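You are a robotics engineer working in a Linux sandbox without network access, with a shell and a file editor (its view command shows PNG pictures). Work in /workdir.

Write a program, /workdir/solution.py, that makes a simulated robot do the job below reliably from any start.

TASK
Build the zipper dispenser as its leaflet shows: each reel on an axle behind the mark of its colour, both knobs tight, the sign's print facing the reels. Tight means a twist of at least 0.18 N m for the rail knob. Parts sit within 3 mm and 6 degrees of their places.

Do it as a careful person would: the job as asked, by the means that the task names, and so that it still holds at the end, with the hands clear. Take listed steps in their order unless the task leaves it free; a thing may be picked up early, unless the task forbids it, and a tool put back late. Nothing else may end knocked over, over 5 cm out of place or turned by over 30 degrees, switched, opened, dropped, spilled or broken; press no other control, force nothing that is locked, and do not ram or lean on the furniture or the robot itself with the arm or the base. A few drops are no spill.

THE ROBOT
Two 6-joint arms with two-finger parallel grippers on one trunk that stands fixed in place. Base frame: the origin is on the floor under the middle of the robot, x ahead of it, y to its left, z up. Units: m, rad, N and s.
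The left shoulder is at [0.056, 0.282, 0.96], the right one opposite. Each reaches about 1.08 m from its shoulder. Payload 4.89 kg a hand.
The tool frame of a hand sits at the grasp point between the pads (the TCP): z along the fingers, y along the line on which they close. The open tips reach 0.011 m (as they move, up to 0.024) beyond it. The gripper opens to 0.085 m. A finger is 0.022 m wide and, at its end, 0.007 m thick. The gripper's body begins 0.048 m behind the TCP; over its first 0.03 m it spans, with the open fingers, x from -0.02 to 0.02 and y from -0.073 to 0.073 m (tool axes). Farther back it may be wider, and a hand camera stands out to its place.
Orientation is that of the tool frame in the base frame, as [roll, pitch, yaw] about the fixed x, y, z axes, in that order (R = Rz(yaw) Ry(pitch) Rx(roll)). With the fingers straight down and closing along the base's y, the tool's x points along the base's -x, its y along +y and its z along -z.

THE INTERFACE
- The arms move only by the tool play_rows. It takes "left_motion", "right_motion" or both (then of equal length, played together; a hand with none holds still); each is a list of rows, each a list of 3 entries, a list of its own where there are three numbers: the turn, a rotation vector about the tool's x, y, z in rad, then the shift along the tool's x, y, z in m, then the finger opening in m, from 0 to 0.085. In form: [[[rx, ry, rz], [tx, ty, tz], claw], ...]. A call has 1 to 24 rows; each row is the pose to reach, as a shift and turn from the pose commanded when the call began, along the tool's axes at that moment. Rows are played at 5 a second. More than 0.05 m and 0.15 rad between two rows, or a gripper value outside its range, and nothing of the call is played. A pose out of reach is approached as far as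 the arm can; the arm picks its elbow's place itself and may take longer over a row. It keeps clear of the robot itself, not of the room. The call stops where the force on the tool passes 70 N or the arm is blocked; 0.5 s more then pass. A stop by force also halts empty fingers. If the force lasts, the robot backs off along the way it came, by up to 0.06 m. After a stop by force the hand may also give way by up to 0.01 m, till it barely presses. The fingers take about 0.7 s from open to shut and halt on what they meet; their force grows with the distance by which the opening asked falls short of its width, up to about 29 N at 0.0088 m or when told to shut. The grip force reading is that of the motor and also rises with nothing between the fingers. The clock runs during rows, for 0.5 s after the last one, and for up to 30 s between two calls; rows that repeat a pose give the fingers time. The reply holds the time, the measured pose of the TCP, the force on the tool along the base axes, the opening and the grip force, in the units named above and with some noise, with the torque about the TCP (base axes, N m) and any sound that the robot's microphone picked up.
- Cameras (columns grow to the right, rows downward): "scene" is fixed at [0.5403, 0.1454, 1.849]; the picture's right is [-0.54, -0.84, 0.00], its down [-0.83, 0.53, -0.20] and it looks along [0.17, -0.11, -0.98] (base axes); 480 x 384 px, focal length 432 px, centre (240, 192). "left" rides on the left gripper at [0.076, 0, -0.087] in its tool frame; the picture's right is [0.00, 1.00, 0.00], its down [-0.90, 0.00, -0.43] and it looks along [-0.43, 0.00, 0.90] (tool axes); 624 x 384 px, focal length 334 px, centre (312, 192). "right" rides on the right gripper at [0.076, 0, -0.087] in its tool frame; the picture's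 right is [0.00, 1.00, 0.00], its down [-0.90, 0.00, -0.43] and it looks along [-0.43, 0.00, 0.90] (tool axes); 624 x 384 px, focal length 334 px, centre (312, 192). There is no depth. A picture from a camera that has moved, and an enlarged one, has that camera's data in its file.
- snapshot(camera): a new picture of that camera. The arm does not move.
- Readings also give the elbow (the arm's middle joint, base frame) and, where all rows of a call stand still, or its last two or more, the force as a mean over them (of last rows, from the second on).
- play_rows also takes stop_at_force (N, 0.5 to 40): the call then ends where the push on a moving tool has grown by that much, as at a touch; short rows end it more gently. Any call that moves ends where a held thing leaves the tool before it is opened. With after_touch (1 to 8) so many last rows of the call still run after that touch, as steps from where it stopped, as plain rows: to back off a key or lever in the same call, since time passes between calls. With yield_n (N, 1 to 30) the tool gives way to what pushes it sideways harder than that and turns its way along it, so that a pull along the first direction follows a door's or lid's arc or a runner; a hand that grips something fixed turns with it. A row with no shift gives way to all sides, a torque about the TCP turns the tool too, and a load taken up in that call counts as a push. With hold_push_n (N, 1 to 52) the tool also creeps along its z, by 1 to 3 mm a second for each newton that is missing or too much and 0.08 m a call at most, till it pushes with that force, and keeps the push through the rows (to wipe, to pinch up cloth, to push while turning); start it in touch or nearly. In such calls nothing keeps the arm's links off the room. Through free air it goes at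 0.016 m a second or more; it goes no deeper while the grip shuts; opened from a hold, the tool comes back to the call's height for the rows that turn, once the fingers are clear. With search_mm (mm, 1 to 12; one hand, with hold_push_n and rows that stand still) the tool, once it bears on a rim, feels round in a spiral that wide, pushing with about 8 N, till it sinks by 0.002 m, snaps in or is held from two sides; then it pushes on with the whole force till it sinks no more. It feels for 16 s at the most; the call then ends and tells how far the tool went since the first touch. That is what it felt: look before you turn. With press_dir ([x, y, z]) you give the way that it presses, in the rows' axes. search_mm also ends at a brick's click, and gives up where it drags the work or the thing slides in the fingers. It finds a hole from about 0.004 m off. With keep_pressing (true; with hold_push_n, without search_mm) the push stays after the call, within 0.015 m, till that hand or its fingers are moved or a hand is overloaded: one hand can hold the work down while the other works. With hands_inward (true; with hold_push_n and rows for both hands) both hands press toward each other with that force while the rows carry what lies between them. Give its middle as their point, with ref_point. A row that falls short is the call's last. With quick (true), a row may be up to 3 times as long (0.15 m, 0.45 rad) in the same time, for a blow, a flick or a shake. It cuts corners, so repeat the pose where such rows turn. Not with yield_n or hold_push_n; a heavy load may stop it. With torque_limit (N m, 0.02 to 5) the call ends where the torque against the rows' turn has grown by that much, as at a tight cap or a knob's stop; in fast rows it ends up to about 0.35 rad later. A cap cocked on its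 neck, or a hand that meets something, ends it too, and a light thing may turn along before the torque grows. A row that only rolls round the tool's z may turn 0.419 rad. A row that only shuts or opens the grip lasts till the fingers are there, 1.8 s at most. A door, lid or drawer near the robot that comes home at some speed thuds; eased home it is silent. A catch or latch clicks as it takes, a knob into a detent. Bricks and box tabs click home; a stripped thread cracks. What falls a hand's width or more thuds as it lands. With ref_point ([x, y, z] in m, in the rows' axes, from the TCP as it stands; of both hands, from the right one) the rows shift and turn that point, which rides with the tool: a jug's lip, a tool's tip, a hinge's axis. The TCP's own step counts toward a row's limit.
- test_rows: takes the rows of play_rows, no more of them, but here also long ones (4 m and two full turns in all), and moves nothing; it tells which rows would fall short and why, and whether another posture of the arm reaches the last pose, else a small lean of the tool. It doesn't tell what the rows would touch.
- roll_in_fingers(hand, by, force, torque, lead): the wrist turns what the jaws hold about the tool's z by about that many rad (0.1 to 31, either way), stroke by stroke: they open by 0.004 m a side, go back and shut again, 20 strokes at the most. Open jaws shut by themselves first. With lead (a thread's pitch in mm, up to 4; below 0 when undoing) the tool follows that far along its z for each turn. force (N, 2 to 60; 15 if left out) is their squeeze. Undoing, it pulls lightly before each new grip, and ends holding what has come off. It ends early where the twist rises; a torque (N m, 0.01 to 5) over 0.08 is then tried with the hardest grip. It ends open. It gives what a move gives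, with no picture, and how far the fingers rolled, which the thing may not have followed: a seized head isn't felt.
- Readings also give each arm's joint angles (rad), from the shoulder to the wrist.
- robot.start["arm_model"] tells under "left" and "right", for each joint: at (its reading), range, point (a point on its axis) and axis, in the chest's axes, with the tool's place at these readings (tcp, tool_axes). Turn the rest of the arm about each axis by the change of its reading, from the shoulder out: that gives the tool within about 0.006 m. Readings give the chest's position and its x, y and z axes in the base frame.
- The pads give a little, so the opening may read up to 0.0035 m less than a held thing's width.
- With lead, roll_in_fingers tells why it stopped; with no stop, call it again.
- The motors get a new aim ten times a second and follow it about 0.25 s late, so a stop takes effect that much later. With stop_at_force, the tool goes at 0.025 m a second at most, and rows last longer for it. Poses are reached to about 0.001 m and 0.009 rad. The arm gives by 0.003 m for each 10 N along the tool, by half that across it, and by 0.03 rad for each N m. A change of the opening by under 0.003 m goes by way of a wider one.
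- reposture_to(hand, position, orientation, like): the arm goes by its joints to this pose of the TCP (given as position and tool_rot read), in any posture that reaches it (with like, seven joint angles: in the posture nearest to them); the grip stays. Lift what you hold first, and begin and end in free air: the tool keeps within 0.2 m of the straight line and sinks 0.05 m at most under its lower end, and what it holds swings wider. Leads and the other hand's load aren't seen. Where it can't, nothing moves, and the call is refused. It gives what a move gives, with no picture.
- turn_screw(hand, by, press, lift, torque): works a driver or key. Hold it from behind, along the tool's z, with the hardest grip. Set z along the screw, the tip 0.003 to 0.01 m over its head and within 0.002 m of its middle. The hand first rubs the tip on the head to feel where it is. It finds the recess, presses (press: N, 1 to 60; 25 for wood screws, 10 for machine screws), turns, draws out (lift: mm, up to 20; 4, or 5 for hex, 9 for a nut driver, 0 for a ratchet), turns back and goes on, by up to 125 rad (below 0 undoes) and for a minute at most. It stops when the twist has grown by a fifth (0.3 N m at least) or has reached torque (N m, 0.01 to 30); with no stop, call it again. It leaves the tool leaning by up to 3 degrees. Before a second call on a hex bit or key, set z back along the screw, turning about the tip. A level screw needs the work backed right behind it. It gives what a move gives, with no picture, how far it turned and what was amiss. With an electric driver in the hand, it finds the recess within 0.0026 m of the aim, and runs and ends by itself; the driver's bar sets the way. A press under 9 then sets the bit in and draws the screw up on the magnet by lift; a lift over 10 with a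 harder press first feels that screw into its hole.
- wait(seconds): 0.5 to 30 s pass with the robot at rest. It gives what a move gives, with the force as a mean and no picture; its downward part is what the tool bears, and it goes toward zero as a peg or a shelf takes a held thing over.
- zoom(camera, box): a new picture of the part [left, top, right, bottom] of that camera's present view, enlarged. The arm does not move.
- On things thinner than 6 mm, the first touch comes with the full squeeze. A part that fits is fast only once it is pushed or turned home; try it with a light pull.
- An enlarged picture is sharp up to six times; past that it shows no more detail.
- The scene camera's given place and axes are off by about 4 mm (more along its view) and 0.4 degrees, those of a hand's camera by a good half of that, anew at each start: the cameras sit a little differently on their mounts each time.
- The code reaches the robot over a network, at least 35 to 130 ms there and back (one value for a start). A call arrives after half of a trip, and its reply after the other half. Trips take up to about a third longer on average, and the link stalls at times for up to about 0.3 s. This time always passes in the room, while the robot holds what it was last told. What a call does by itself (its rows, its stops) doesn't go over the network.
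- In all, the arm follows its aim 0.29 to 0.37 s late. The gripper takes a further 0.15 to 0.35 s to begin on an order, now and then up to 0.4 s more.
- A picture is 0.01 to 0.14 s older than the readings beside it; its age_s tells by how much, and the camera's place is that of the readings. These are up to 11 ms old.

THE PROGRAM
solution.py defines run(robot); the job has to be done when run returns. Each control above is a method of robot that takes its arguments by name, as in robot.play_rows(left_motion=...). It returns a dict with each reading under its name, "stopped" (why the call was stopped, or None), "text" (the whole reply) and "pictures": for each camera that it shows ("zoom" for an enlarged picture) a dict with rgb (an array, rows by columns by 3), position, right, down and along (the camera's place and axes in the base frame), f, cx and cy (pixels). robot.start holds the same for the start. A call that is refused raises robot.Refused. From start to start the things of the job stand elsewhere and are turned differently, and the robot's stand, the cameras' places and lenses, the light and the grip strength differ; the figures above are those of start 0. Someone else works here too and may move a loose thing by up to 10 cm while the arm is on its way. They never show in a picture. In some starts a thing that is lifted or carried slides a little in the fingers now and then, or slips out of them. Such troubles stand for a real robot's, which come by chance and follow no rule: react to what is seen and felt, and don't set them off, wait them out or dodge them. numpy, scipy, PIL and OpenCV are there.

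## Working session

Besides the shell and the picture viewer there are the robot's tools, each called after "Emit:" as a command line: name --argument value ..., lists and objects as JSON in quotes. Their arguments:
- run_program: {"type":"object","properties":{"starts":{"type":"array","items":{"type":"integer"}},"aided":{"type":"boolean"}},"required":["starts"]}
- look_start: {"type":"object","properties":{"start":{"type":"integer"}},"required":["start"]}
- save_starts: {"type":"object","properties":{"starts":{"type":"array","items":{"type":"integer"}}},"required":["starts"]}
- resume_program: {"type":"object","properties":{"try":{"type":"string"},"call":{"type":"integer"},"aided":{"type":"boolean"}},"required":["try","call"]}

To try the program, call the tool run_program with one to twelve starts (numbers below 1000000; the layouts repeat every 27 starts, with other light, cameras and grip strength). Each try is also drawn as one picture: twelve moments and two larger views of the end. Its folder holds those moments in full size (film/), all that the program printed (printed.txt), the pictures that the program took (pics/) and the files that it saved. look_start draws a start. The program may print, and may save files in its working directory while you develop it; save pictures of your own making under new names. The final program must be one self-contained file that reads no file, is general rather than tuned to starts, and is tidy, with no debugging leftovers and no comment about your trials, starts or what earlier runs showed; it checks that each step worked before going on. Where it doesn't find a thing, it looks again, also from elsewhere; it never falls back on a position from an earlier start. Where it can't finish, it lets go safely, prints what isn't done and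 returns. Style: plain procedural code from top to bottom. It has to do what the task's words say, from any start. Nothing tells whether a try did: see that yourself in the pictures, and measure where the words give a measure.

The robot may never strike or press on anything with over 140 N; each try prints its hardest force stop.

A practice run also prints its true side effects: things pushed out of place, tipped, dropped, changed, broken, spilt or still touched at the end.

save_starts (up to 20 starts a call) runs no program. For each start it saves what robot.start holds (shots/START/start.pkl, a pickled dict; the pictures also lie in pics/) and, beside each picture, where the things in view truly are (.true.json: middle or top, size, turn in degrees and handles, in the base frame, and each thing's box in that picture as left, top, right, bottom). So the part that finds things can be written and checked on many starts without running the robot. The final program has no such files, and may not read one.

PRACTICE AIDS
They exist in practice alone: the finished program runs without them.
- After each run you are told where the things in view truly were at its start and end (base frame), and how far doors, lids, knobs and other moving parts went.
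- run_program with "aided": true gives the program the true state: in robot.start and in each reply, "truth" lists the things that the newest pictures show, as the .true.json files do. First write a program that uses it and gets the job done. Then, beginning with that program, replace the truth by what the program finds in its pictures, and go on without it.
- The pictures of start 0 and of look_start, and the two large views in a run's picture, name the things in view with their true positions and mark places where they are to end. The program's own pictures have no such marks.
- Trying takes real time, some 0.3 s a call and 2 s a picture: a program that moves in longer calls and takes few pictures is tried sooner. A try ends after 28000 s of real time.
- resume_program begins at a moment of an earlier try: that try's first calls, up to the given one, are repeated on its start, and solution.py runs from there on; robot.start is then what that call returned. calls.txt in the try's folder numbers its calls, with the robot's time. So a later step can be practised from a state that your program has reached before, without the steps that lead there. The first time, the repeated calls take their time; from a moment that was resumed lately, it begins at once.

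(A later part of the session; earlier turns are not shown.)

```bash
cd /workdir; cat src/p3_motion.py
```

```text
# --------------------------------------------------------------- obstacles

GAPS = np.array([0, 2, 4, 7, 10, 15]) * MM
ARM_RADIUS = 0.07
HAND_BALLS = np.array([(0, 0, -0.15, 0.05), (0, 0, -0.105, 0.06), (0.07, 0, -0.1, 0.035)]
                      + [(0, s * y, z, 0.04) for s in (1, -1) for y, z in ((0.035, -0.06), (0.02, -0.01))])
DOWN = turn(np.pi * EY)
PARKED = {"left": shift((0.4, 0.3, 1.12)) @ DOWN, "right": shift((0.4, -0.42, 1.12)) @ DOWN}


def tops(solids):
    """A height map of solids alone."""
    heights = np.full(MAP_CELLS[:2], -np.inf, np.float32)
    points = cell_points(heights)[..., :2]
    for at, half, is_round in solids:
        i, j = cells_of(skin([(at, half, False)], 1.0))
        window = np.s_[i.min():i.max() + 1, j.min():j.max() + 1]
        top = top_of([(at, half, is_round)], points[window].reshape(-1, 2))
        heights[window] = np.maximum(heights[window], top.reshape(heights[window].shape))
    return heights


def adopt(part):
    """Lets a part's model stand for what the map shows there."""
    covered = np.isfinite(tops(solids_of(part))).astype(np.uint8)
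    STATE["map"]["clutter"][cv2.dilate(covered, disc(8 * MM)) > 0] = np.nan
    STATE["map"]["fringe"] |= cv2.dilate(covered, disc(20 * MM)) > 0
    STATE["parts"].append(part)


def forget(part):
    STATE["parts"] = [rest for rest in STATE["parts"] if rest is not part]


def all_solids(without=()):
    return [solid for part in STATE["parts"] if not any(part is w for w in without)
            for solid in solids_of(part)]


def obstacles(without=()):
    """Height maps of all things but these parts, grown by each gap and by the arm's radius."""
    seen = STATE["map"]["clutter"]
    specks = seen - cv2.morphologyEx(np.nan_to_num(seen), cv2.MORPH_OPEN, disc(4 * MM)) > 0.012
    heights = filled(np.where(specks & STATE["map"]["fringe"], np.nan, seen))[0] + STATE["map"]["unseen"]
    heights = np.maximum(heights, tops(all_solids(without))).astype(np.float32)
    return [cv2.dilate(heights, disc(gap)) + 0.75 * gap for gap in (*GAPS, ARM_RADIUS)]


@functools.lru_cache(None)
def hand_points(opening_mm):
    solids = hand_solids(opening_mm * MM)
    points = np.vstack([skin(solids[:12], 0.008), skin(solids[12:], 0.013)])
    return points[gap_to(solids, points) > -2 * MM].astype(np.float32)


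def balls(hand, poses):
    """Spheres that cover an arm: middles for each tool pose, and radii."""
    links = arm_shape(hand, arm_joints(hand, poses)[0])[1]
    radii = np.r_[np.full(links.shape[-2], ARM_RADIUS), HAND_BALLS[:, 3]]
    return np.concatenate([links, place(poses, HAND_BALLS[:, :3])], -2), radii


def arms_apart(hand, poses, beside):
    """The distance between the arms, for each pose of one hand and all these poses of the other."""
    (ours, radii), (theirs, _) = balls(hand, poses), balls(other(hand), np.array(beside))
    apart = np.linalg.norm(ours[..., None, None, :] - theirs, axis=-1) - radii[:, None, None] - radii
    return apart.min((-1, -2, -3))


def clearance(hand, poses, opening, field, beside, load=np.zeros((0, 3)), apart=0.015):
    """The gap that hand and load keep at each tool pose, while the other hand is at the poses beside.

    It is -1 where hand or load lack room, -2 where the arm's links do, and -3 out of reach or at the other arm.
    """
    flat = poses.reshape(-1, 4, 4)
    q, reached = arm_joints(hand, flat)
    gaps = np.where(reached, GAPS[-1], -3.0)
    points = np.vstack([hand_points(round(opening / MM)), load]).astype(np.float32)
    for chunk in np.array_split(np.nonzero(reached)[0], reached.sum() // 300 + 1):
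        cloud = place(flat[chunk].astype(np.float32), points)
        owner, cloud = np.repeat(chunk, len(points)), cloud.reshape(-1, 3)
        for level in range(len(GAPS))[::-1]:
            close = cloud[:, 2] < field[level][cells_of(cloud)]
            owner, cloud = owner[close], cloud[close]
            gaps[owner] = GAPS[level - 1] if level else -1
        links = arm_shape(hand, q[chunk])[1]
        gaps[chunk[np.any(links[..., 2] < field[-1][cells_of(links)], 1)]] = -2
        gaps[chunk[arms_apart(hand, flat[chunk], beside) < apart]] = -3
    return gaps.reshape(poses.shape[:-2])


# ------------------------------------------------------------------ motion

MOTOR_STEP = np.repeat([0.7 * MM, 0.0053], 3)


class Trouble(Exception):
    """A step went wrong; the bench is looked over before the next try."""


def other(hand):
    return HANDS[1 - HANDS.index(hand)]


def call(name, **arguments):
    reply = getattr(STATE["robot"], name)(**arguments)
    STATE["readings"].update(reply)
    for hand, part in STATE["held"].items():
        part["pose"] = tool(hand) @ part["grip"]
    return reply


def reading(hand, name):
    return np.array(STATE["readings"][f"{hand}_{name}"], float)


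def tool(hand):
    return pose(Rotation.from_euler("xyz", reading(hand, "tool_rot")).as_matrix(), reading(hand, "position"))


def play(hand, poses, **options):
    """Moves a hand through poses; tells why it stopped short, if it did."""
    for first in range(0, len(poses), 22):
        batch = np.array(poses[first:first + 22])
        steps = inv(STATE["aim"][hand]) @ batch
        rows = [[spin.tolist(), step.tolist(), float(STATE["claw"][hand])]
                for spin, step in zip(turn_vector(steps), steps[:, :3, 3])]
        reply = call("play_rows", **{f"{hand}_motion": rows}, **options)
        stopped = reply["stopped"] or ("out of reach" if "out of reach" in reply["text"] else None)
        STATE["aim"][hand] = batch[distance(batch, tool(hand)).argmin() if stopped else -1]
        # Rows count from the commanded pose, which lies within a motor step of the measured one.
        for either in HANDS if stopped else [hand]:
            aim, now = STATE["aim"][either], tool(either)
            off = np.r_[(aim - now)[:3, 3], turn_vector(aim @ inv(now))]
            STATE["aim"][either] = nudged(now, 0.85 * np.clip(off, -MOTOR_STEP, MOTOR_STEP), now[:3, 3])
        if stopped:
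            return stopped
    return None


def set_claw(hand, opening):
    STATE["claw"][hand] = min(opening, WIDEST)
    play(hand, [STATE["aim"][hand]] * 3)
    return float(reading(hand, "grip_width"))


def eased(length, spin, stride):
    """Shares of a way, from 0 to 1, that start and end gently."""
    count = int(np.ceil(max(length / stride, spin / (3 * stride), 1)))
    t = np.cumsum([0, 0.35, 0.7] + [1] * (count - 2) + [0.7, 0.35] if count > 1 else [0, 1.0])
    return t[:, None] / t[-1]


def glide(A, B, stride, long_way=False):
    """Poses along the line from A to B; the closing line's slope changes evenly."""
    a, b = (Rotation.from_matrix((T @ DOWN)[:3, :3]).as_euler("ZXY") for T in (A, B))
    change = (b - a + np.pi) % (2 * np.pi) - np.pi
    change[0] -= long_way * np.sign(change[0]) * 2 * np.pi
    spin = np.hypot(np.hypot(change[0], change[2]), change[1]) + 0.5 * min(abs(change[0]), abs(change[2]))
    t = eased(distance(A, B), spin, stride)
    poses = np.tile(np.eye(4), (len(t), 1, 1))
    poses[:, :3, :3] = Rotation.from_euler("ZXY", a + t * change).as_matrix()
    poses[:, :3, 3] = A[:3, 3] + t * (B - A)[:3, 3]
    return poses @ DOWN


def swing(hand, A, B, stride):
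    """Poses from A to B as all joints turn evenly."""
    a, b = arm_joints(hand, np.array([A, B]))[0]
    poses = arm_shape(hand, np.linspace(a, b, 21))[0]
    t = eased(20 * distance(poses[1:], poses[:-1]).max(), 20 * angle(poses[1:], poses[:-1]).max(), stride)
    return arm_shape(hand, a + t * (b - a))[0]


def ways_up(T):
    """Directions that lead from a pose into the open: straight up, back along the fingers, aslant."""
    return np.array([EZ, -T[:3, 2]] + [EZ + lean * spot(turn(heading * EZ), -EX) for lean in (0.3, 1.0)
                                       for heading in np.radians((0, 45, -45, 90, -90, 135, -135, 180))])


def gauge(hand, field):
    """A function that gives a hand's clearance at poses, with its present load and the other hand where it is."""
    part, beside = STATE["held"].get(hand), [tool(other(hand))]
    load = skin(moved(part["grip"], MODELS[part["kind"]]["solids"]), 0.008) if part else np.zeros((0, 3))
    width = part["width"] if part else max(STATE["claw"][hand], float(reading(hand, "grip_width")))
    return functools.partial(clearance, hand, opening=width, field=field, beside=beside, load=load,
                             apart=min(0.012, arms_apart(hand, tool(hand), beside) - 0.005))


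def route(hand, start, goal, gap_at, margin):
    """The poses of a path up, across and down that keeps a margin; None if there is none.

    Near its ends the path may be as tight as these are.
    """
    def is_free(poses, least):
        return (np.abs(np.diff(arm_joints(hand, poses)[0], axis=0)).max() < 0.3
                and all(gap_at(some).min() >= least for some in (poses[1::6], poses[1:])))

    def legs_from(T):
        least = min(gap_at(T), 4 * MM if margin > 4 * MM else 0)
        for height in (0, 0.015, 0.03, 0.05, 0.08, 0.12, 0.17):
            ends = np.array([shift(height * way) @ T for way in ways_up(T)])
            free = (end for end in ends[gap_at(ends) >= margin] if is_free(glide(T, end, 0.012), least))
            yield from ((height, end) for end in itertools.islice(free, 1))

    stride, ways = 0.035, [glide, functools.partial(glide, long_way=True)]
    if hand not in STATE["held"]:
        stride, ways = 0.045, ways + [functools.partial(swing, hand)]
    pairs = itertools.product(legs_from(start), legs_from(goal)) if gap_at(goal) >= -1 else ()
    for (h1, A), (h2, B) in sorted(pairs, key=lambda pair: pair[0][0] + pair[1][0]):
        for way in ways:
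            if is_free(way(A, B, 0.012), margin):
                legs = [glide(start, A, stride)] * (h1 > 0) + [way(A, B, stride)] + [glide(B, goal, stride)] * (h2 > 0)
                return [T for leg in legs for T in [*leg[1:], leg[-1]]]
    return None


def route_with_detours(hand, goal, gap_at, margin):
    poses = route(hand, tool(hand), goal, gap_at, margin)
    for by in ((0.05, 0, 0), (0.2, 0.12, 0), (0.35, 0.12, 0), (0.2, 0, 0.1), (0.2, 0.3, 0.05)):
        between = MIRROR[hand] @ shift(by) @ PARKED["right"] @ MIRROR[hand]
        if poses is None and gap_at(between) >= margin:
            second = route(hand, between, goal, gap_at, margin)
            first = second and route(hand, tool(hand), between, gap_at, margin)
            poses = first and first + second
    return poses


def travel(hand, goal, field=None):
    """Takes a hand to a pose through free air, warily if that pose is tight; False if no path is found."""
    field = field or obstacles([STATE["held"].get(hand)])
    poses = route(hand, tool(hand), goal, gauge(hand, field), 10 * MM)
    if poses is None and other(hand) not in STATE["held"] and goal is not PARKED[hand]:
        park(other(hand))
    gap_at = gauge(hand, field)
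    poses = poses or route_with_detours(hand, goal, gap_at, 10 * MM) or route_with_detours(hand, goal, gap_at, 4 * MM)
    if poses is None:
        return False
    stopped = play(hand, poses) if gap_at(goal) >= 0 else play(hand, poses, stop_at_force=8)
    if stopped:
        raise Trouble(f"the {hand} arm stopped on its way: {stopped}")
    return True


def is_parked(hand):
    return distance(tool(hand), PARKED[hand]) < 0.01 and angle(tool(hand), PARKED[hand]) < 0.1


def park(hand):
    if not is_parked(hand) and not travel(hand, PARKED[hand]):
        raise Trouble(f"the {hand} arm can't get out of the way")


def go_straight(hand, goal, stride=0.02, **options):
    return play(hand, [*glide(STATE["aim"][hand], goal, stride)[1:], goal], **options)


def settle(hand, goal):
    """Brings a hand that is near a pose exactly there."""
    stopped = go_straight(hand, goal, 0.004, stop_at_force=8)
    if stopped:
        raise Trouble(f"the {hand} arm stopped: {stopped}")


# ----------------------------------------------------------------- looking

def picture(hand, point=None, width=None):
    """A view by a hand's camera, enlarged to show that width (m) round a point."""
    if point is None:
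        shot = call("snapshot", camera=hand)["pictures"][hand]
    else:
        lens = {"pose": tool(hand) @ CAMERA @ STATE["mount"][hand], "K": STATE["lens"][hand]["K"]}
        whole = np.array(STATE["lens"][hand]["rgb"].shape[1::-1], float)
        wanted = width * lens["K"][0, 0] / spot(inv(lens["pose"]), point)[2]
        size = whole * np.clip(wanted / whole[0], 1 / 6, 0.95)
        corner = np.clip(project(lens, point) - size / 2, 0, whole - size)
        shot = call("zoom", camera=hand, box=np.r_[corner, corner + size].tolist())["pictures"]["zoom"]
    opening = float(reading(hand, "grip_width"))
    blockers = moved(tool(hand), finger_solids(opening))
    blockers += moved(tool(other(hand)), hand_solids(float(reading(other(hand), "grip_width"))))
    return make_view(shot, hand, blockers, opening)


def poses_that_show(eyes, point, dip=0.2):
    """For each camera place, 24 tool poses that show a point above the fingers."""
    rolls = np.array([turn(a * EZ) @ turn(-dip * EX) @ inv(CAMERA) for a in np.arange(24) * np.pi / 12])
    return np.array([frame(point - eye, EX, eye) @ rolls for eye in eyes])


def strain(q):
    """A cost for postures near the arm's limits, in which its readings are less exact."""
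    return np.interp(q[..., 2], (0.2, 0.5, 0.75), (2, 0.5, 0)) + np.maximum(np.abs(q[..., 4] - np.pi / 2) - 0.7, 0)


def go_to_best(hand, poses, costs, beside=None, roll=None):
    """Moves a hand to the cheapest of these poses that is free; False if none is."""
    field = obstacles([STATE["held"].get(hand)])
    beside = beside or [PARKED[other(hand)]]
    q = arm_joints(hand, poses)[0]
    now = arm_joints(hand, tool(hand))[0]
    now[5] = now[5] if roll is None else roll
    costs = (costs + 0.2 * np.abs(q - now).sum(-1) + strain(q)).ravel()
    poses = poses.reshape(-1, 4, 4)
    free = np.nonzero(clearance(hand, poses, STATE["claw"][hand], field, beside) >= GAPS[-1])[0]
    return any(travel(hand, poses[n], field) for n in free[np.argsort(costs[free])][:4])


def look(hand, points, width, without=(), earlier=(), slant=0.6, busy=None):
    """A view of points from where they show well, apart from earlier views; None if there is none.

    busy holds the poses of the other hand, if that is to stay where it is.
    """
    if not busy and other(hand) not in STATE["held"]:
        park(other(hand))
    middle = points.mean(0)
    tilt, around = (a.ravel() for a in np.meshgrid((0.25, 0.5, 0.75, 1.0, 1.2), np.arange(16) * np.pi / 8))
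    ways = np.c_[np.sin(tilt) * np.cos(around), np.sin(tilt) * np.sin(around), np.cos(tilt)]
    eyes = middle + max(0.24, 1.15 * np.ptp(points, axis=0).max()) * ways
    sight = points[:, None] + np.geomspace(0.03, 0.9, 40)[:, None] * (eyes[:, None] - points)[:, :, None]
    hidden = np.any(sight[..., 2] < obstacles([*without, *STATE["held"].values()])[0][cells_of(sight)], -1)
    if busy:
        blockers = moved(busy[0], hand_solids(float(reading(other(hand), "grip_width"))))
        hidden |= np.array([np.isfinite(first_hit(blockers, points, eye)) for eye in eyes])
    costs = 4 * hidden.mean(1) + 1.5 * np.abs(tilt - slant)
    for view in earlier:
        costs += 3 * (ways @ unit(view["pose"][:3, 3] - middle)) ** 2
    if go_to_best(hand, poses_that_show(eyes, middle), costs[:, None], busy):
        return picture(hand, middle, width)
    return None


def nearer_hand(point):
    return min(HANDS, key=lambda hand: np.linalg.norm(spot(MIRROR[hand], SHOULDER) - point))
```

```bash
cd /workdir; cat src/p4_survey.py
```

```text
# --------------------------------------------------------------- surveying

COUNTS = {"sign": 1, "reel": 4, "rail": 1, "upright": 5, "axle": 4, "knob": 2}


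def blank_map(base):
    """Until the bench is mapped, the arms keep high above it and the left one keeps in."""
    STATE["corner"] = base + MAP_CORNER
    heights = np.full(MAP_CELLS[:2], base[2] + 0.145, np.float32)
    x, y, _ = np.moveaxis(cell_points(heights), -1, 0)
    unseen = np.clip(2 * (x - base[0] - 0.2), 0, 0.11) + 2.0 * (y > 0.14 - SHOULDER[1])
    STATE["map"], STATE["parts"] = {"clutter": heights, "unseen": unseen, "fringe": False}, []


def views_from_above():
    """Wide views of the bench from high up, for when the base hasn't been seen."""
    views = [make_view(call("snapshot", camera="scene")["pictures"]["scene"], "scene")]
    for hand in HANDS:
        for y in STATE["chance"].uniform(-0.1, 0.1) + np.array([-0.3, -0.05]):
            eye, middle = spot(MIRROR[hand], (0.55, y, 1.25)), spot(MIRROR[hand], (0.8, y, 0.75))
            if go_to_best(hand, poses_that_show([eye], middle), 0):
                views.append(picture(hand))
        park(hand)
    return views


def find_base():
    """Locates the base, calibrates the cameras on it from close by, and reads its colour marks."""
    score, T = search_base(views_from_above() if "map" in STATE else list(STATE["lens"].values()))
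    middle = T[:3, 3] if score > 0.3 else np.array([0.8, 0, 0.86])
    blank_map(middle)
    if score <= 0.3:
        raise Trouble("the base is not to be seen")
    STATE["base"], views = {"kind": "base", "pose": T, "model": dict(MODELS["base"])}, []
    for hand in HANDS:
        STATE["mount"][hand] = np.eye(4)
        for eye, roll in (((-0.2, -0.05, 0.28), 0), ((-0.05, -0.2, 0.28), -1.5), ((-0.02, -0.05, 0.33), -2.8),
                          ((-0.12, -0.12, 0.3), 1.5), ((0, -0.1, 0.32), 2.8), ((-0.2, 0.08, 0.28), 0.5)):
            eyes = middle + np.outer((1, 1.15), spot(MIRROR[hand], eye))
            if go_to_best(hand, poses_that_show(eyes, middle), np.array([[0], [0.2]]), roll=roll):
                views.append(picture(hand, middle, 0.42))
        park(hand)
    if len(views) < 6 or calibrate(views, np.array([8, 8, 6, 5, 4, 3, 2, 1.5, 1, 1]) * MM) < 0.5:
        raise Trouble("the base doesn't show clearly")
    field = np.array([(x, y, 0) for x in (-2, 0, 2) for y in (-8, -4, 0, 4, 8)]) * MM
    STATE["hues"] = {mark: hue(colour_at(views, place(on_base(mark), field))) for mark in MARKS}
    STATE["base views"] = views


def sweep(hand, rows):
    """Pictures from a grid over the bench, its rows running out as far as the arm reaches."""
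    base, field, views = STATE["base"]["pose"][:3, 3], obstacles(), []
    for n, y in enumerate(rows):
        def poses_at(x):
            return poses_that_show([base + (x, y, 0.35)], base + (0.85 * x, y, 0))

        reached = [x for x in np.arange(-0.225, 0.251, 0.025) if np.any(
            clearance(hand, poses_at(x), 0, field, [PARKED[other(hand)]]) >= GAPS[-1])]
        if reached:
            count = int(np.ceil((reached[-1] - reached[0]) / 0.101)) + 1
            for x in np.linspace(reached[0], reached[-1], count)[::(-1) ** n]:
                # Neighbouring pictures overlap best where the camera keeps one heading.
                if go_to_best(hand, poses_at(x), -4 * poses_at(x)[..., :3, 0] @ (EX + EY)):
                    views.append(picture(hand))
    park(hand)
    return views


def riders():
    """The placed parts that aren't fast on the base."""
    return {step: part for step, part in STATE["placed"].items() if part["kind"] in ("reel", "sign")}


def follow(anchor, views, others, guess=None):
    """Moves a part that may have been pushed along the bench to where the views show it; False if they don't."""
    start = anchor if guess is None else dict(anchor, pose=guess)
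    seen = refit(start, views, others, (0.003, 0.003, 1e-4, 1e-4, 1e-4, 0.015))
    if seen["support"] > 0.45:
        anchor["pose"] = seen["pose"]
        for part in riders().values():
            part["pose"] = STATE["base"]["pose"] @ part["seat"]
    return seen["support"] > 0.45


def against(anchor, views, others):
    """Views with their cameras' poses set by a part, once that has been followed."""
    follow(anchor, views, others)
    return [on_anchor(view, anchor, others) for view in views]


def follow_base(views):
    """Finds the base again in views from above."""
    base = STATE["base"]
    for moved_far in (False, True):
        guess = search_base(views)[1] if moved_far else base["pose"]
        guess = shift((base["pose"] - guess)[2, 3] * EZ) @ guess
        on_top = [solid for part in riders().values() for solid in solids_of(dict(part, pose=guess @ part["seat"]))]
        near = nearest_views(views, guess[:3, 3], 8)
        if near and follow(base, near, on_top, guess):
            return
    raise Trouble("the base is not to be seen")


def close_views(part, count, earlier=()):
    """Views of a part from several sides."""
    hand, points = nearer_hand(middle_of(part)), skin(solids_of(part), 0.012)
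    points = points[points[:, 2] >= middle_of(part)[2]]
    points = points[::len(points) // 60 + 1]
    width, views = 0.05 + 1.7 * np.ptp(points, axis=0).max(), list(earlier)
    for _ in range(count):
        view = look(hand, points, width, [part], views) or look(other(hand), points, width, [part], views)
        views += [view] if view else []
    return views


def levelled(part, views, others):
    """The best fit of a knob or rail that rests on a face, since their lean and roll show poorly."""
    along = part["pose"][:3, 1] if part["kind"] == "rail" else EY
    level = frame(np.cross(np.cross(along, EZ), along), np.cross(along, EZ), middle_of(part))
    slack = (0.003,) * 3 + ((0.02, 0.005, 0.02) if part["kind"] == "rail" else (1e-4,) * 3)
    rests = [level @ turn(np.radians(roll) * EY) @ shift(-0.01 * EZ)
             for roll in range(0, 360, 90 if part["kind"] == "rail" else 180)]
    fits = [refit(dict(part, pose=T), views, others, slack, level) for T in rests]
    return max(fits, key=lambda p: p["support"] + 0.03 * p["pose"][2, 2])


def end_for_end(knob):
    return dict(knob, pose=knob["pose"] @ shift(0.02 * EZ) @ turn(np.pi * EX))


def leaning_fits(part, views, others, slack):
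    """Fits of a sign that begin at several leans about its foot."""
    leans = np.linspace(-0.12, 0.12, 13) if part["kind"] == "sign" else ()
    return [fit(dict(part, pose=part["pose"] @ turn(lean * EY)), views, 2.5 * MM, others, slack, part["pose"])
            for lean in leans]


def best_fit(part, views, others):
    """A loose part's pose in close views."""
    starts = [part, end_for_end(part)] if part["kind"] == "knob" else [part]
    fits = [refit(start, views, others, (0.004,) * 3 + (0.1,) * 3, good=0.7) for start in starts]
    best = max(fits + leaning_fits(part, views, others, (0.002,) * 3 + (0.02,) * 3), key=lambda p: p["support"])
    best = improve(best, views, others, 0.7, 40)
    if part["kind"] in ("knob", "rail"):
        level = max((levelled(start, views, others) for start in (part, best)), key=lambda p: p["support"])
        return level if level["support"] > best["support"] - 0.1 else best
    return best


def inspect(part):
    """Fits a part to close views; False if it isn't there."""
    views = []
    for count, enough in ((2, 0.64), (1, 0.48)):
        views = close_views(part, count, views)
        best = best_fit(part, views, all_solids([part])) if views else {"support": 0}
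        if best["support"] >= enough:
            part.update(best, views=views)
            return True
    STATE["refuted"].append((part["kind"], middle_of(part)))
    return False


def against_base(views):
    return against(STATE["base"], views, all_solids([STATE["base"]]))


def is_seated(part, views):
    """Whether a part sits at its seat on the base, as these views show or else closer ones."""
    for closer in (False, True):
        views = against_base(close_views(part, 3)) if closer else views
        part["pose"] = STATE["base"]["pose"] @ part["seat"]
        if views:
            seen = refit(part, views, all_solids([part]), (0.003,) * 3 + (0.02,) * 3, part["pose"])
            away, turned = offness(seen, part["pose"])
            if seen["support"] > 0.42 and away < (4.5 if part["kind"] == "knob" else 2.8) * MM and turned < 0.08:
                return True
    return False


def check_placed(views):
    """Strikes off the parts that no longer sit in their places."""
    for step, part in riders().items():
        if not is_seated(part, nearest_views(views, middle_of(part), 8)):
            del STATE["placed"][step]
            forget(part)


def find_loose_parts():
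    """Looks in the map for the parts that aren't placed, lying in the usual ways or else oddly."""
    STATE["doubtful"] = []
    for odd, (kind, count) in itertools.product((False, True), COUNTS.items()):
        used = [part["kind"] for part in STATE["placed"].values()]
        count -= len(loose_parts(kind)) + used.count("reel" if kind == "axle" else kind)
        found = search_parts(kind, count + 2, STATE["parts"], odd) if count > 0 else []
        for rank, part in enumerate(found):
            refuted = any(k == kind and np.linalg.norm(at - middle_of(part)) < 0.01 for k, at in STATE["refuted"])
            if rank < count and part["support"] > 0.5 and not refuted:
                adopt(part)
            else:
                STATE["doubtful"].append(part)
    STATE["doubtful"].sort(key=lambda part: -part["support"] - 0.3 * part["likeness"])


def survey():
    """Maps the bench and finds the parts."""
    first = "doubtful" not in STATE
    blank_map(STATE["base"]["pose"][:3, 3])
    for hand in HANDS:
        set_claw(hand, 0)
    rows = np.arange(-0.54, 0.46, 0.09) + STATE["chance"].uniform(-0.02, 0.02)
    views = sweep("right", rows[:7]) + sweep("left", rows[6:])
    if first:
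        calibrate(views + STATE["base views"], np.array([1.5, 1, 1, 1]) * MM)
    else:
        follow_base(views)
    STATE["map"] = make_map(views)
    for part in [STATE["base"], *riders().values()]:
        adopt(part)
    check_placed(views)
    find_loose_parts()


def loose_parts(kind):
    placed = STATE["placed"].values()
    return [part for part in STATE["parts"] if part["kind"] == kind and not any(part is p for p in placed)]


def lies_on_base(part):
    return np.all(np.abs(spot(inv(STATE["base"]["pose"]), middle_of(part))[:2]) < (0.09, 0.155))


def confirmed_doubts(kind, wanted=bool):
    """Looks closely at the likeliest doubtful finds of a kind, and gives those that are real."""
    for part in [part for part in STATE["doubtful"] if part["kind"] == kind and wanted(part)][:3]:
        STATE["doubtful"] = [rest for rest in STATE["doubtful"] if rest is not part]
        if gap_to(all_solids(), middle_of(part)) > 0 and inspect(part):
            adopt(part)
            yield part
```

```bash
cd /workdir; cat src/p5_grasp.py
```

```text
# ---------------------------------------------------------- planning grasps

APPROACH = 0.06
ROOM = 0.013
ALL_ROUND = range(0, 360, 15)
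# Ways to grip: closing axis, width, points between the pads, how far the tips
# pass these (all in mm), and the turns of the fingers about the closing axis.
GRIPS = {
    "upright": [(EY, 24, [(0, 0, z) for z in (56, 46, 34, 16)], (3, 8, 14), ALL_ROUND),
                (EX, 50, [(0, 0, z) for z in (56, 46, 34, 16)], (0, 4, 8, 14), ALL_ROUND)],
    "rail": [(EX, 16, [(0, y, 10) for y in (0, 8, -8, 16, -16, 28, -28)], (0, 3, 6), range(-40, 41, 10))],
    "knob": [(EX, 25, [(0, 0, 10)], (0, 3, 6), ALL_ROUND)],
    "axle": [(EX, 12, [(0, 0, 28)], (9,), (90, 80, 70, 60)), (EX, 12, [(0, 0, 28)], (3, 5), (90,))],
    "reel": [(EZ, 26, [(0, 0, 0)], (-23, -27), (0,))],
    "sign": [(EX, 5, [(0, y, 135) for y in range(-60, 61, 20)], (10, 18), range(-90, 91, 10))],
}
CROWDING = [np.inf, 1.5, 0.7, 0.3, 0.1, 0.03, 0]


@functools.lru_cache(None)
def grasps_for(kind):
    """Tool poses in a part's frame, the widths they grip, and how poor their hold is."""
    solids, found = MODELS[kind]["solids"], []
    for closing, width, points, depths, turns in GRIPS[kind]:
        reach = tip_reach(width * MM)
        pads = np.array([[(x, s * (width / 2 - 2), z) for x in np.linspace(-10, 10, 9) for z in np.arange(-37, 0, 2)]
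                         for s in (1, -1)]) * MM + reach * EZ
        palm = skin(hand_solids(width * MM), 0.007)
        palm = palm[(palm[:, 2] < reach - 0.04) & (palm[:, 2] > -0.13)]
        for point, depth, degrees, side in itertools.product(points, depths, turns, (1, -1)):
            z = spot(turn(np.radians(degrees) * closing), -EX if closing[2] else -EZ)
            G = frame(z, np.cross(side * closing, z), np.array(point) * MM + (depth * MM - reach) * z)
            touching = place(G, pads)[gap_to(solids, place(G, pads)) < 0]
            if len(touching) > 3 and gap_to(solids, place(G, palm)).min() > 4 * MM:
                lever = touching.mean(0) - solids[0][0][:3, 3]
                found.append((G, width * MM, len(touching), np.linalg.norm(lever * (10, 30 if kind == "rail" else 10, 2))))
    poses, widths, touch, lever = map(np.array, zip(*found))
    return poses, widths, 0.4 * np.log(touch.max() / touch) + lever


def same_poses(kind, T):
    spins = [turn(a * EZ) for a in np.radians(ALL_ROUND)] if MODELS[kind]["round"] else [np.eye(4)]
    return np.array([T @ same @ spin for same in MODELS[kind]["same"] for spin in spins])


@functools.lru_cache(None)
def skews_for(kind):
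    """Small turns of the hand off square, for tight spots, and their costs for each grasp."""
    angles = np.radians(list(itertools.product((0, 7, -7, 14, -14), (0, 5, -5), (0, 8, -8, 16, -16))))
    skews = np.array([nudged(np.eye(4), np.r_[0, 0, 0, a], 0.015 * EZ) for a in angles])
    costs = []
    for G, width, _ in zip(*grasps_for(kind)):
        fingers = hand_points(round((width + ROOM) / MM))
        gaps = gap_to(MODELS[kind]["solids"], place(G @ skews, fingers[fingers[:, 2] > -0.05]))
        costs.append(np.where(gaps.min(1) > 2.5 * MM, np.linalg.norm(angles * (7, 0, 5), axis=1), np.inf))
    return skews, np.transpose(costs)


def tool_costs(hand, tools, widths, ways, field, wanted=True, most_lean=1.15):
    """The cost of gripping or letting go at tool poses; infinite where there is no room.

    ways holds the straight ways by which the part comes or goes.
    """
    q, reached = arm_joints(hand, tools)
    lean = np.arccos(np.clip(-tools[..., 2, 2], -1, 1))
    reached &= (lean < most_lean) & wanted & (np.abs(q[..., 5]) < JOINT_RANGE[5, 1] - 0.15)
    gaps, back = np.where(reached, GAPS[-1], -1.0), -APPROACH * tools[..., :3, 2]
    for by, extra in ((0 * back, ROOM), (0 * back, 0), (ways, 0), (back, ROOM), (back / 2, ROOM), (ways / 2, 0)):
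        for width in np.unique(widths):
            live = (gaps >= 0) & (widths == width)
            poses = tools[live]
            poses[:, :3, 3] += np.broadcast_to(by, back.shape)[live]
            gaps[live] = np.minimum(gaps[live], clearance(
                hand, poses, min(width + extra, WIDEST), field, [PARKED[other(hand)]]))
    crowding = np.take(CROWDING, np.searchsorted(GAPS, gaps, "right"))
    tried = sum((distance(tools, T) < 0.02) & (angle(tools, T) < 0.35) for T in STATE["tried grasps"])
    return 0.7 * lean ** 2 + 0.03 * np.abs(q[..., 5]) + strain(q) + crowding + tried


def end_costs(kind, poses, ways, field, wanted=True, most_lean=1.15, askew=False):
    """For each hand and grasp: the least cost over these poses of a part, and the pose that has it."""
    grasps, widths, _ = grasps_for(kind)
    skews, extra = skews_for(kind) if askew else (np.eye(4)[None], 0.0)
    tools = poses[:, None, None] @ grasps @ skews[:, None]
    results = []
    for hand in HANDS:
        costs = extra + tool_costs(hand, tools, widths, np.reshape(ways, (-1, 1, 1, 3)), field,
                                   wanted & np.isfinite(extra), most_lean)
        costs, each = costs.reshape(-1, len(grasps)), np.arange(len(grasps))
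        results.append((costs.min(0), tools.reshape(-1, len(grasps), 4, 4)[costs.argmin(0), each] @ inv(grasps)))
    return tuple(map(np.array, zip(*results)))


def way_out(part):
    """The straight way by which a part is lifted from where it lies."""
    up = part["pose"][:3, 2] if part["kind"] == "sign" and part["pose"][2, 2] > 0.95 else EZ
    return up * {"reel": 0.035, "sign": 0.03}.get(part["kind"], 0.025)


def pick_costs(part, field, **options):
    return end_costs(part["kind"], same_poses(part["kind"], part["pose"]), way_out(part), field, **options)


def best_plan(kind, picking, placing):
    """The hand and grasp that serve best at both ends of a move."""
    grasps, widths, own = grasps_for(kind)
    costs = picking[0] + placing[0] + own
    at = np.unravel_index(costs.argmin(), costs.shape)
    return {"cost": costs[at], "hand": HANDS[at[0]], "grip": inv(grasps[at[1]]), "width": widths[at[1]],
            "from": picking[1][at], "to": placing[1][at]}


def free_spots(field, least_room):
    """Level places on the bench with room round them."""
    chart = STATE["map"]
    ground = np.maximum(chart["heights"], field[0])
    rough = (cv2.dilate(ground, disc(0.006)) - cv2.erode(ground, disc(0.006)) > 4 * MM)
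    rough |= (ground > chart["tray"] + 3 * MM) | ~ndimage.binary_closing(chart["known"], disc(0.006))
    room = ndimage.distance_transform_edt(~rough) * CELL
    points = cell_points(cv2.blur(chart["heights"], (9, 9)))
    worth = np.minimum(room, 0.07) - 0.1 * np.linalg.norm(points - STATE["base"]["pose"][:3, 3] + 0.08 * EX, axis=-1)
    worth[room < least_room] = -np.inf
    spots = []
    while len(spots) < 4 and np.isfinite(worth.max()):
        spots.append(points[np.unravel_index(worth.argmax(), worth.shape)])
        worth[np.linalg.norm(points - spots[-1], axis=-1) < 0.1] = -np.inf
    return spots


def resting_poses(kind, field):
    """Poses in which a part can be left on the bench, each with a cost."""
    standing, flat, on_side = np.eye(4), turn(np.pi / 2 * EX), turn(np.pi / 2 * EY)
    rests = {"upright": (standing, flat, on_side), "axle": (flat,), "knob": (standing, flat)}.get(kind, ())
    found = []
    for cost, rest in enumerate(rests):
        corners = skin(moved(rest, MODELS[kind]["solids"]), 0.004)
        rest = shift(-np.r_[corners[:, :2].mean(0), corners[:, 2].min()]) @ rest
        for at in free_spots(field, np.ptp(corners[:, :2], axis=0).max() / 2 + 4 * MM):
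            found += [(shift(at) @ turn(np.radians(yaw) * EZ) @ rest, 0.3 * cost) for yaw in range(0, 360, 30)]
    return found


def plan_by_way_of_rest(kind, picking, placing, field):
    """A move to a free spot from which the part can be gripped better."""
    own, wanted = grasps_for(kind)[2], False
    for costs in (picking[0].min(0) + own, placing[0].min(0) + own):
        wanted |= np.isfinite(costs) & (costs <= np.sort(costs)[:50][-1])
    best = {"cost": np.inf}
    for T, cost in resting_poses(kind, field):
        resting = pick_costs({"kind": kind, "pose": T}, field, wanted=wanted)
        plan = best_plan(kind, picking, resting)
        plan["cost"] += min(best_plan(kind, resting, placing)["cost"], 6 + 5 * cost) + cost + 1.5
        best = min(best, plan, key=lambda p: p["cost"])
    return dict(best, rest=True)


def plan_move(part, goals, ways, most_lean):
    """How a part is best gripped, and whether it goes to a goal at once or is first set down."""
    kind, field, plans = part["kind"], obstacles([part]), []
    placing = end_costs(kind, goals, ways, field, most_lean=most_lean)
    for askew in (False,) if MODELS[kind]["round"] else (False, True):
        if all(plan["cost"] > 4.5 for plan in plans):
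            picking = pick_costs(part, field, most_lean=max(most_lean, 1.15), askew=askew)
            plans.append(best_plan(kind, picking, placing))
            if plans[-1]["cost"] > 3.5 and np.isfinite(picking[0]).any():
                plans.append(plan_by_way_of_rest(kind, picking, placing, field))
    return min(plans, key=lambda plan: plan["cost"])


# ---------------------------------------------------------- handling parts

def let_go(hand):
    """Opens the fingers and backs the hand off along them."""
    part = STATE["held"].pop(hand, None)
    set_claw(hand, (part["width"] if part else float(reading(hand, "grip_width"))) + ROOM)
    backs = [tool(hand) @ shift(-back * APPROACH * EZ) for back in (1, 0.7, 0.4, 0.1)]
    go_straight(hand, next((T for T in backs if arm_joints(hand, T)[1]), backs[-1]), 0.012)


def excess_width(hand):
    return float(reading(hand, "grip_width")) - STATE["held"][hand]["width"]


def play_in_fingers(hand):
    """How far a held part may have shifted and turned; more where it sits askew between the pads."""
    askew = np.clip(excess_width(hand) / 0.004 - 0.25, 0, 1)
    return np.array([0.004, 0.0005, 0.004, 0.01, 0.1, 0.01]) + askew * np.array([0, 0.002, 0, 0.08, 0, 0.08])


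def check_hold(hand):
    if not -4.2 * MM < excess_width(hand) < 9 * MM:
        raise Trouble(f"the {STATE['held'][hand]['kind']} isn't in the fingers")


def own_view(hand):
    """A view of the held part by the hand that holds it."""
    part = STATE["held"][hand]
    point = spot(tool(hand), 0.035 * EZ) if part["kind"] in ("rail", "sign") else middle_of(part)
    return picture(hand, point, {"knob": 0.14, "axle": 0.14, "rail": 0.3, "sign": 0.3}.get(part["kind"], 0.2))


def find_in_fingers(hand, views, others, at):
    """The held part as these views show it, its hand being at that pose; it may have slipped far."""
    part, slack = STATE["held"][hand], play_in_fingers(hand)
    best = refit(dict(part, pose=at @ part["grip"]), views, others, slack, at, 0.68)
    if best["support"] < 0.68:
        grip = part["grip"] if excess_width(hand) > 2 * MM else part["square grip"]
        poses = [at @ nudged(grip, np.r_[0, 0, 0, a * EY], 0.01 * EZ) for a in np.radians(np.arange(-96, 97, 4))]
        shifts = np.array([(x, 0, z) for x in range(-26, 27, 2) for z in range(-26, 31, 2)]) * MM @ at[:3, :3].T
        pads = place(at, np.array([(x, 0, z) for x in (-10, 0, 10) for z in range(-12, 25, 4)]) * MM)
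        for T in scan(best, views, others, poses, shifts)[:12]:
            tried = fit(dict(part, pose=T), views, 3 * MM, others, slack, at)
            if tried["support"] > best["support"] + 0.08 and gap_to(solids_of(tried), pads).min() < 5 * MM:
                best = tried
    return best


def check_grip(hand):
    """Makes sure that the part is still held and finds how it sits, if need be with the other camera."""
    check_hold(hand)
    part, views = STATE["held"][hand], [own_view(hand)]
    seen = find_in_fingers(hand, views, (), tool(hand))
    if seen["support"] < 0.5:
        points = skin(solids_of(part), 0.02)
        for _ in range(2):
            view = look(other(hand), points, 0.1 + 1.5 * np.ptp(points, axis=0).max(), (), views, 0.9, [tool(hand)])
            views += [view] if view else []
        seen = find_in_fingers(hand, views, all_solids([part]), tool(hand))
    if seen["support"] < 0.42:
        raise Trouble(f"it doesn't show how the {part['kind']} sits in the fingers")
    part["pose"], part["grip"] = seen["pose"], inv(tool(hand)) @ seen["pose"]


def take_hold(part, plan):
    """Closes a hand on a part, after a last look at where that lies."""
    hand, grasp = plan["hand"], plan["from"] @ inv(plan["grip"])
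    STATE["tried grasps"].append(grasp)
    park(other(hand))
    set_claw(hand, plan["width"] + ROOM)
    if not travel(hand, grasp @ shift(-APPROACH * EZ)):
        raise Trouble(f"there is no way to the {part['kind']}")
    view = picture(hand, spot(grasp, 0.015 * EZ), 0.4 if part["kind"] in ("rail", "sign") else 0.16)
    seen = refit(part, [dict(view, slack=0.1 * MM)], all_solids([part]), (0.001,) * 3 + (0.01,) * 3)
    if seen["shown"] > 30 and seen["support"] < 0.35:
        raise Trouble(f"the {part['kind']} has been moved")
    change = seen["pose"] @ inv(part["pose"]) if seen["shown"] > 30 else np.eye(4)
    grasp, lying = change @ grasp, change @ part["pose"]
    settle(hand, grasp @ shift(-APPROACH * EZ))
    go_straight(hand, grasp, 0.005, stop_at_force=5)
    if distance(tool(hand), grasp) > 4 * MM:
        go_straight(hand, grasp @ shift(-APPROACH * EZ))
        raise Trouble(f"the fingers met something at the {part['kind']}")
    excess = set_claw(hand, 0) - plan["width"]
    # Fingers that come askew either turn the part square or hold it as it lies.
    part.update(pose=lying if excess > 2 * MM else change @ plan["from"], home=lying, width=plan["width"])
    part["grip"], part["square grip"] = inv(tool(hand)) @ part["pose"], plan["grip"]
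    STATE["held"][hand] = part
    if not -4.2 * MM < excess < 9 * MM:
        let_go(hand)
        raise Trouble(f"the fingers missed the {part['kind']}")


def pick_up(part, plan):
    hand, way = plan["hand"], way_out(part)
    take_hold(part, plan)
    if go_straight(hand, shift(way) @ STATE["aim"][hand], 0.005, stop_at_force=20):
        slide(hand, part["home"], 0.004, stop_at_force=4)
        let_go(hand)
        raise Trouble(f"the {part['kind']} didn't come up")
    check_grip(hand)


def tool_for(hand, T):
    """The pose of the hand that puts its part at T."""
    return T @ inv(STATE["held"][hand]["grip"])


def slide(hand, T, stride, **options):
    """Shifts the held part to the place of T without turning the hand."""
    lever = (STATE["held"][hand]["pose"] - tool(hand))[:3, 3]
    return go_straight(hand, pose(STATE["aim"][hand][:3, :3], T[:3, 3] - lever), stride, **options)


def carry(hand, goal, way):
    """Brings the held part to where its straight way to the goal begins; tells what stopped it there, if anything."""
    part, short_of = STATE["held"][hand], shift(way + 0.015 * unit(way)) @ goal
    for _ in range(3):
        if not travel(hand, tool_for(hand, short_of)):
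            raise Trouble(f"there is no way for the {part['kind']}")
        check_grip(hand)
        if distance(tool(hand), tool_for(hand, short_of)) < 8 * MM and angle(part["pose"], goal) < 0.12:
            settle(hand, tool_for(hand, short_of))
            return slide(hand, shift(way) @ goal, 0.004, stop_at_force=4)
    raise Trouble(f"the {part['kind']} keeps slipping in the fingers")


def line_up(hand, goal, way, anchor, sights):
    """Sets the held part exactly before its goal, as both cameras see it against the anchor.

    sights are sets of points that the other hand is to look at.  Gives the
    goal as the hand's own readings will have it.
    """
    part = STATE["held"][hand]
    others = all_solids([part, anchor])
    views = [own_view(hand)]
    for points in sights:
        view = look(other(hand), points, 0.17, (), views, 0.9, [tool(hand), tool_for(hand, goal)])
        views += [view] if view else []
    views = [on_anchor(view, anchor, others + solids_of(part)) for view in views]
    if max(view["support"] for view in views) < 0.45:
        raise Trouble(f"the {anchor['kind']} isn't where it was")
    at = views[0]["correction"] @ tool(hand)
    seen = find_in_fingers(hand, views, others + solids_of(anchor), at)
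    if seen["support"] > 0.42:
        part["grip"] = inv(at) @ seen["pose"]
    aim = inv(views[0]["correction"]) @ goal
    if angle(tool(hand), tool_for(hand, aim)) > 0.15:
        carry(hand, goal, way)
    if angle(part["grip"], part["square grip"]) > 0.1 or distance(part["grip"], part["square grip"]) > 6 * MM:
        if clearance(hand, tool_for(hand, goal), part["width"], obstacles([part]), [tool(other(hand))]) < -1:
            raise Trouble(f"the {part['kind']} has slipped too far in the fingers")
    settle(hand, tool_for(hand, shift(way) @ aim))
    slide(hand, shift(way) @ aim, 0.01)
    check_hold(hand)
    return aim


def push(hand, goal, way, force, stride=1.5 * MM, beyond=3 * MM):
    """Moves the held part toward its goal till it meets a force; gives the distance left."""
    slide(hand, shift(-beyond * unit(way)) @ goal, stride, stop_at_force=force)
    check_hold(hand)
    return (STATE["held"][hand]["pose"] - goal)[:3, 3] @ unit(way)


def wiggle(hand, way):
    """Rubs the held part round under a light push, so that it drops into the hole on whose rim it stands."""
    t = np.linspace(0, 1, 22)
    radius = np.interp(t, (0, 0.3, 0.85, 1), (0, 2, 3.5, 0))
    steps = np.c_[radius * np.cos(16 * t), radius * np.sin(16 * t), np.full(len(t), -2.5)] * MM
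    play(hand, [shift(step) @ STATE["aim"][hand] for step in place(frame(way, EX), steps)], stop_at_force=12)


def set_down(hand, goal, way=0.008 * EZ):
    """Lowers the held part till it rests, and lets go."""
    if not carry(hand, goal, way) and push(hand, goal, way, 2.5, 1 * MM, 0.02) > 0.012:
        wiggle(hand, way)
        push(hand, goal, way, 2.5, 1 * MM, 0.02)
    let_go(hand)


def put_aside(hand):
    """Leaves the held part on a free spot or where it came from."""
    part = STATE["held"][hand]
    field, way = obstacles([part]), way_out(dict(part, pose=part["home"]))
    choices = resting_poses(part["kind"], field)
    choices += [(T, 2 * (part["kind"] == "upright") - 1) for T in same_poses(part["kind"], part["home"])]
    goals, costs = map(np.array, zip(*choices))
    costs = costs + tool_costs(hand, tool_for(hand, goals), part["width"], way, field, most_lean=1.6)
    if np.isinf(costs.min()):
        raise Trouble(f"there is no place for the {part['kind']}")
    set_down(hand, goals[costs.argmin()], way)


def clear_hands():
    """Sets down what a hand still holds, and parks both arms."""
    for hand in list(STATE["held"]):
        try:
            check_hold(hand)
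            put_aside(hand)
        except Trouble:
            if reading(hand, "grip_width") > 1.5 * MM:
                drop = spot(tool(hand), 0.025 * EZ)[2] - STATE["map"]["bench"]
                go_straight(hand, shift(-drop * EZ) @ STATE["aim"][hand], 0.004, stop_at_force=3)
            let_go(hand)
    for hand in sorted(HANDS, key=lambda hand: -tool(hand)[2, 3]):
        park(hand)


def candidates(kind, goals, ways):
    """The loose parts of a kind, each seen from close by: any on the base, then the easiest, then the doubtful."""
    def effort(part):
        field = obstacles([part])
        plan = best_plan(kind, pick_costs(part, field), end_costs(kind, goals, ways, field))
        return not lies_on_base(part), plan["cost"]

    loose = loose_parts(kind)
    loose += confirmed_doubts(kind, lambda part: lies_on_base(part) and part["support"] > 0.35)
    for part in sorted(loose, key=effort) if len(loose) > 1 else loose:
        if not inspect(part):
            raise Trouble(f"the {kind} isn't where it was")
        yield part
    yield from confirmed_doubts(kind)


def fetch(parts, goals, ways, most_lean=1.15):
    """Picks up one of these parts so that it can go to one of the goals; gives the hand and that goal."""
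    for part in parts:
        for _ in range(4):
            plan = plan_move(part, goals, ways, most_lean)
            if np.isinf(plan["cost"]):
                break
            pick_up(part, plan)
            if not plan.get("rest"):
                return plan["hand"], plan["to"]
            set_down(plan["hand"], plan["to"])
            if not inspect(part):
                raise Trouble(f"the {part['kind']} didn't stay where it was laid")
    raise Trouble("no such part is to be seen where it can be gripped")
```

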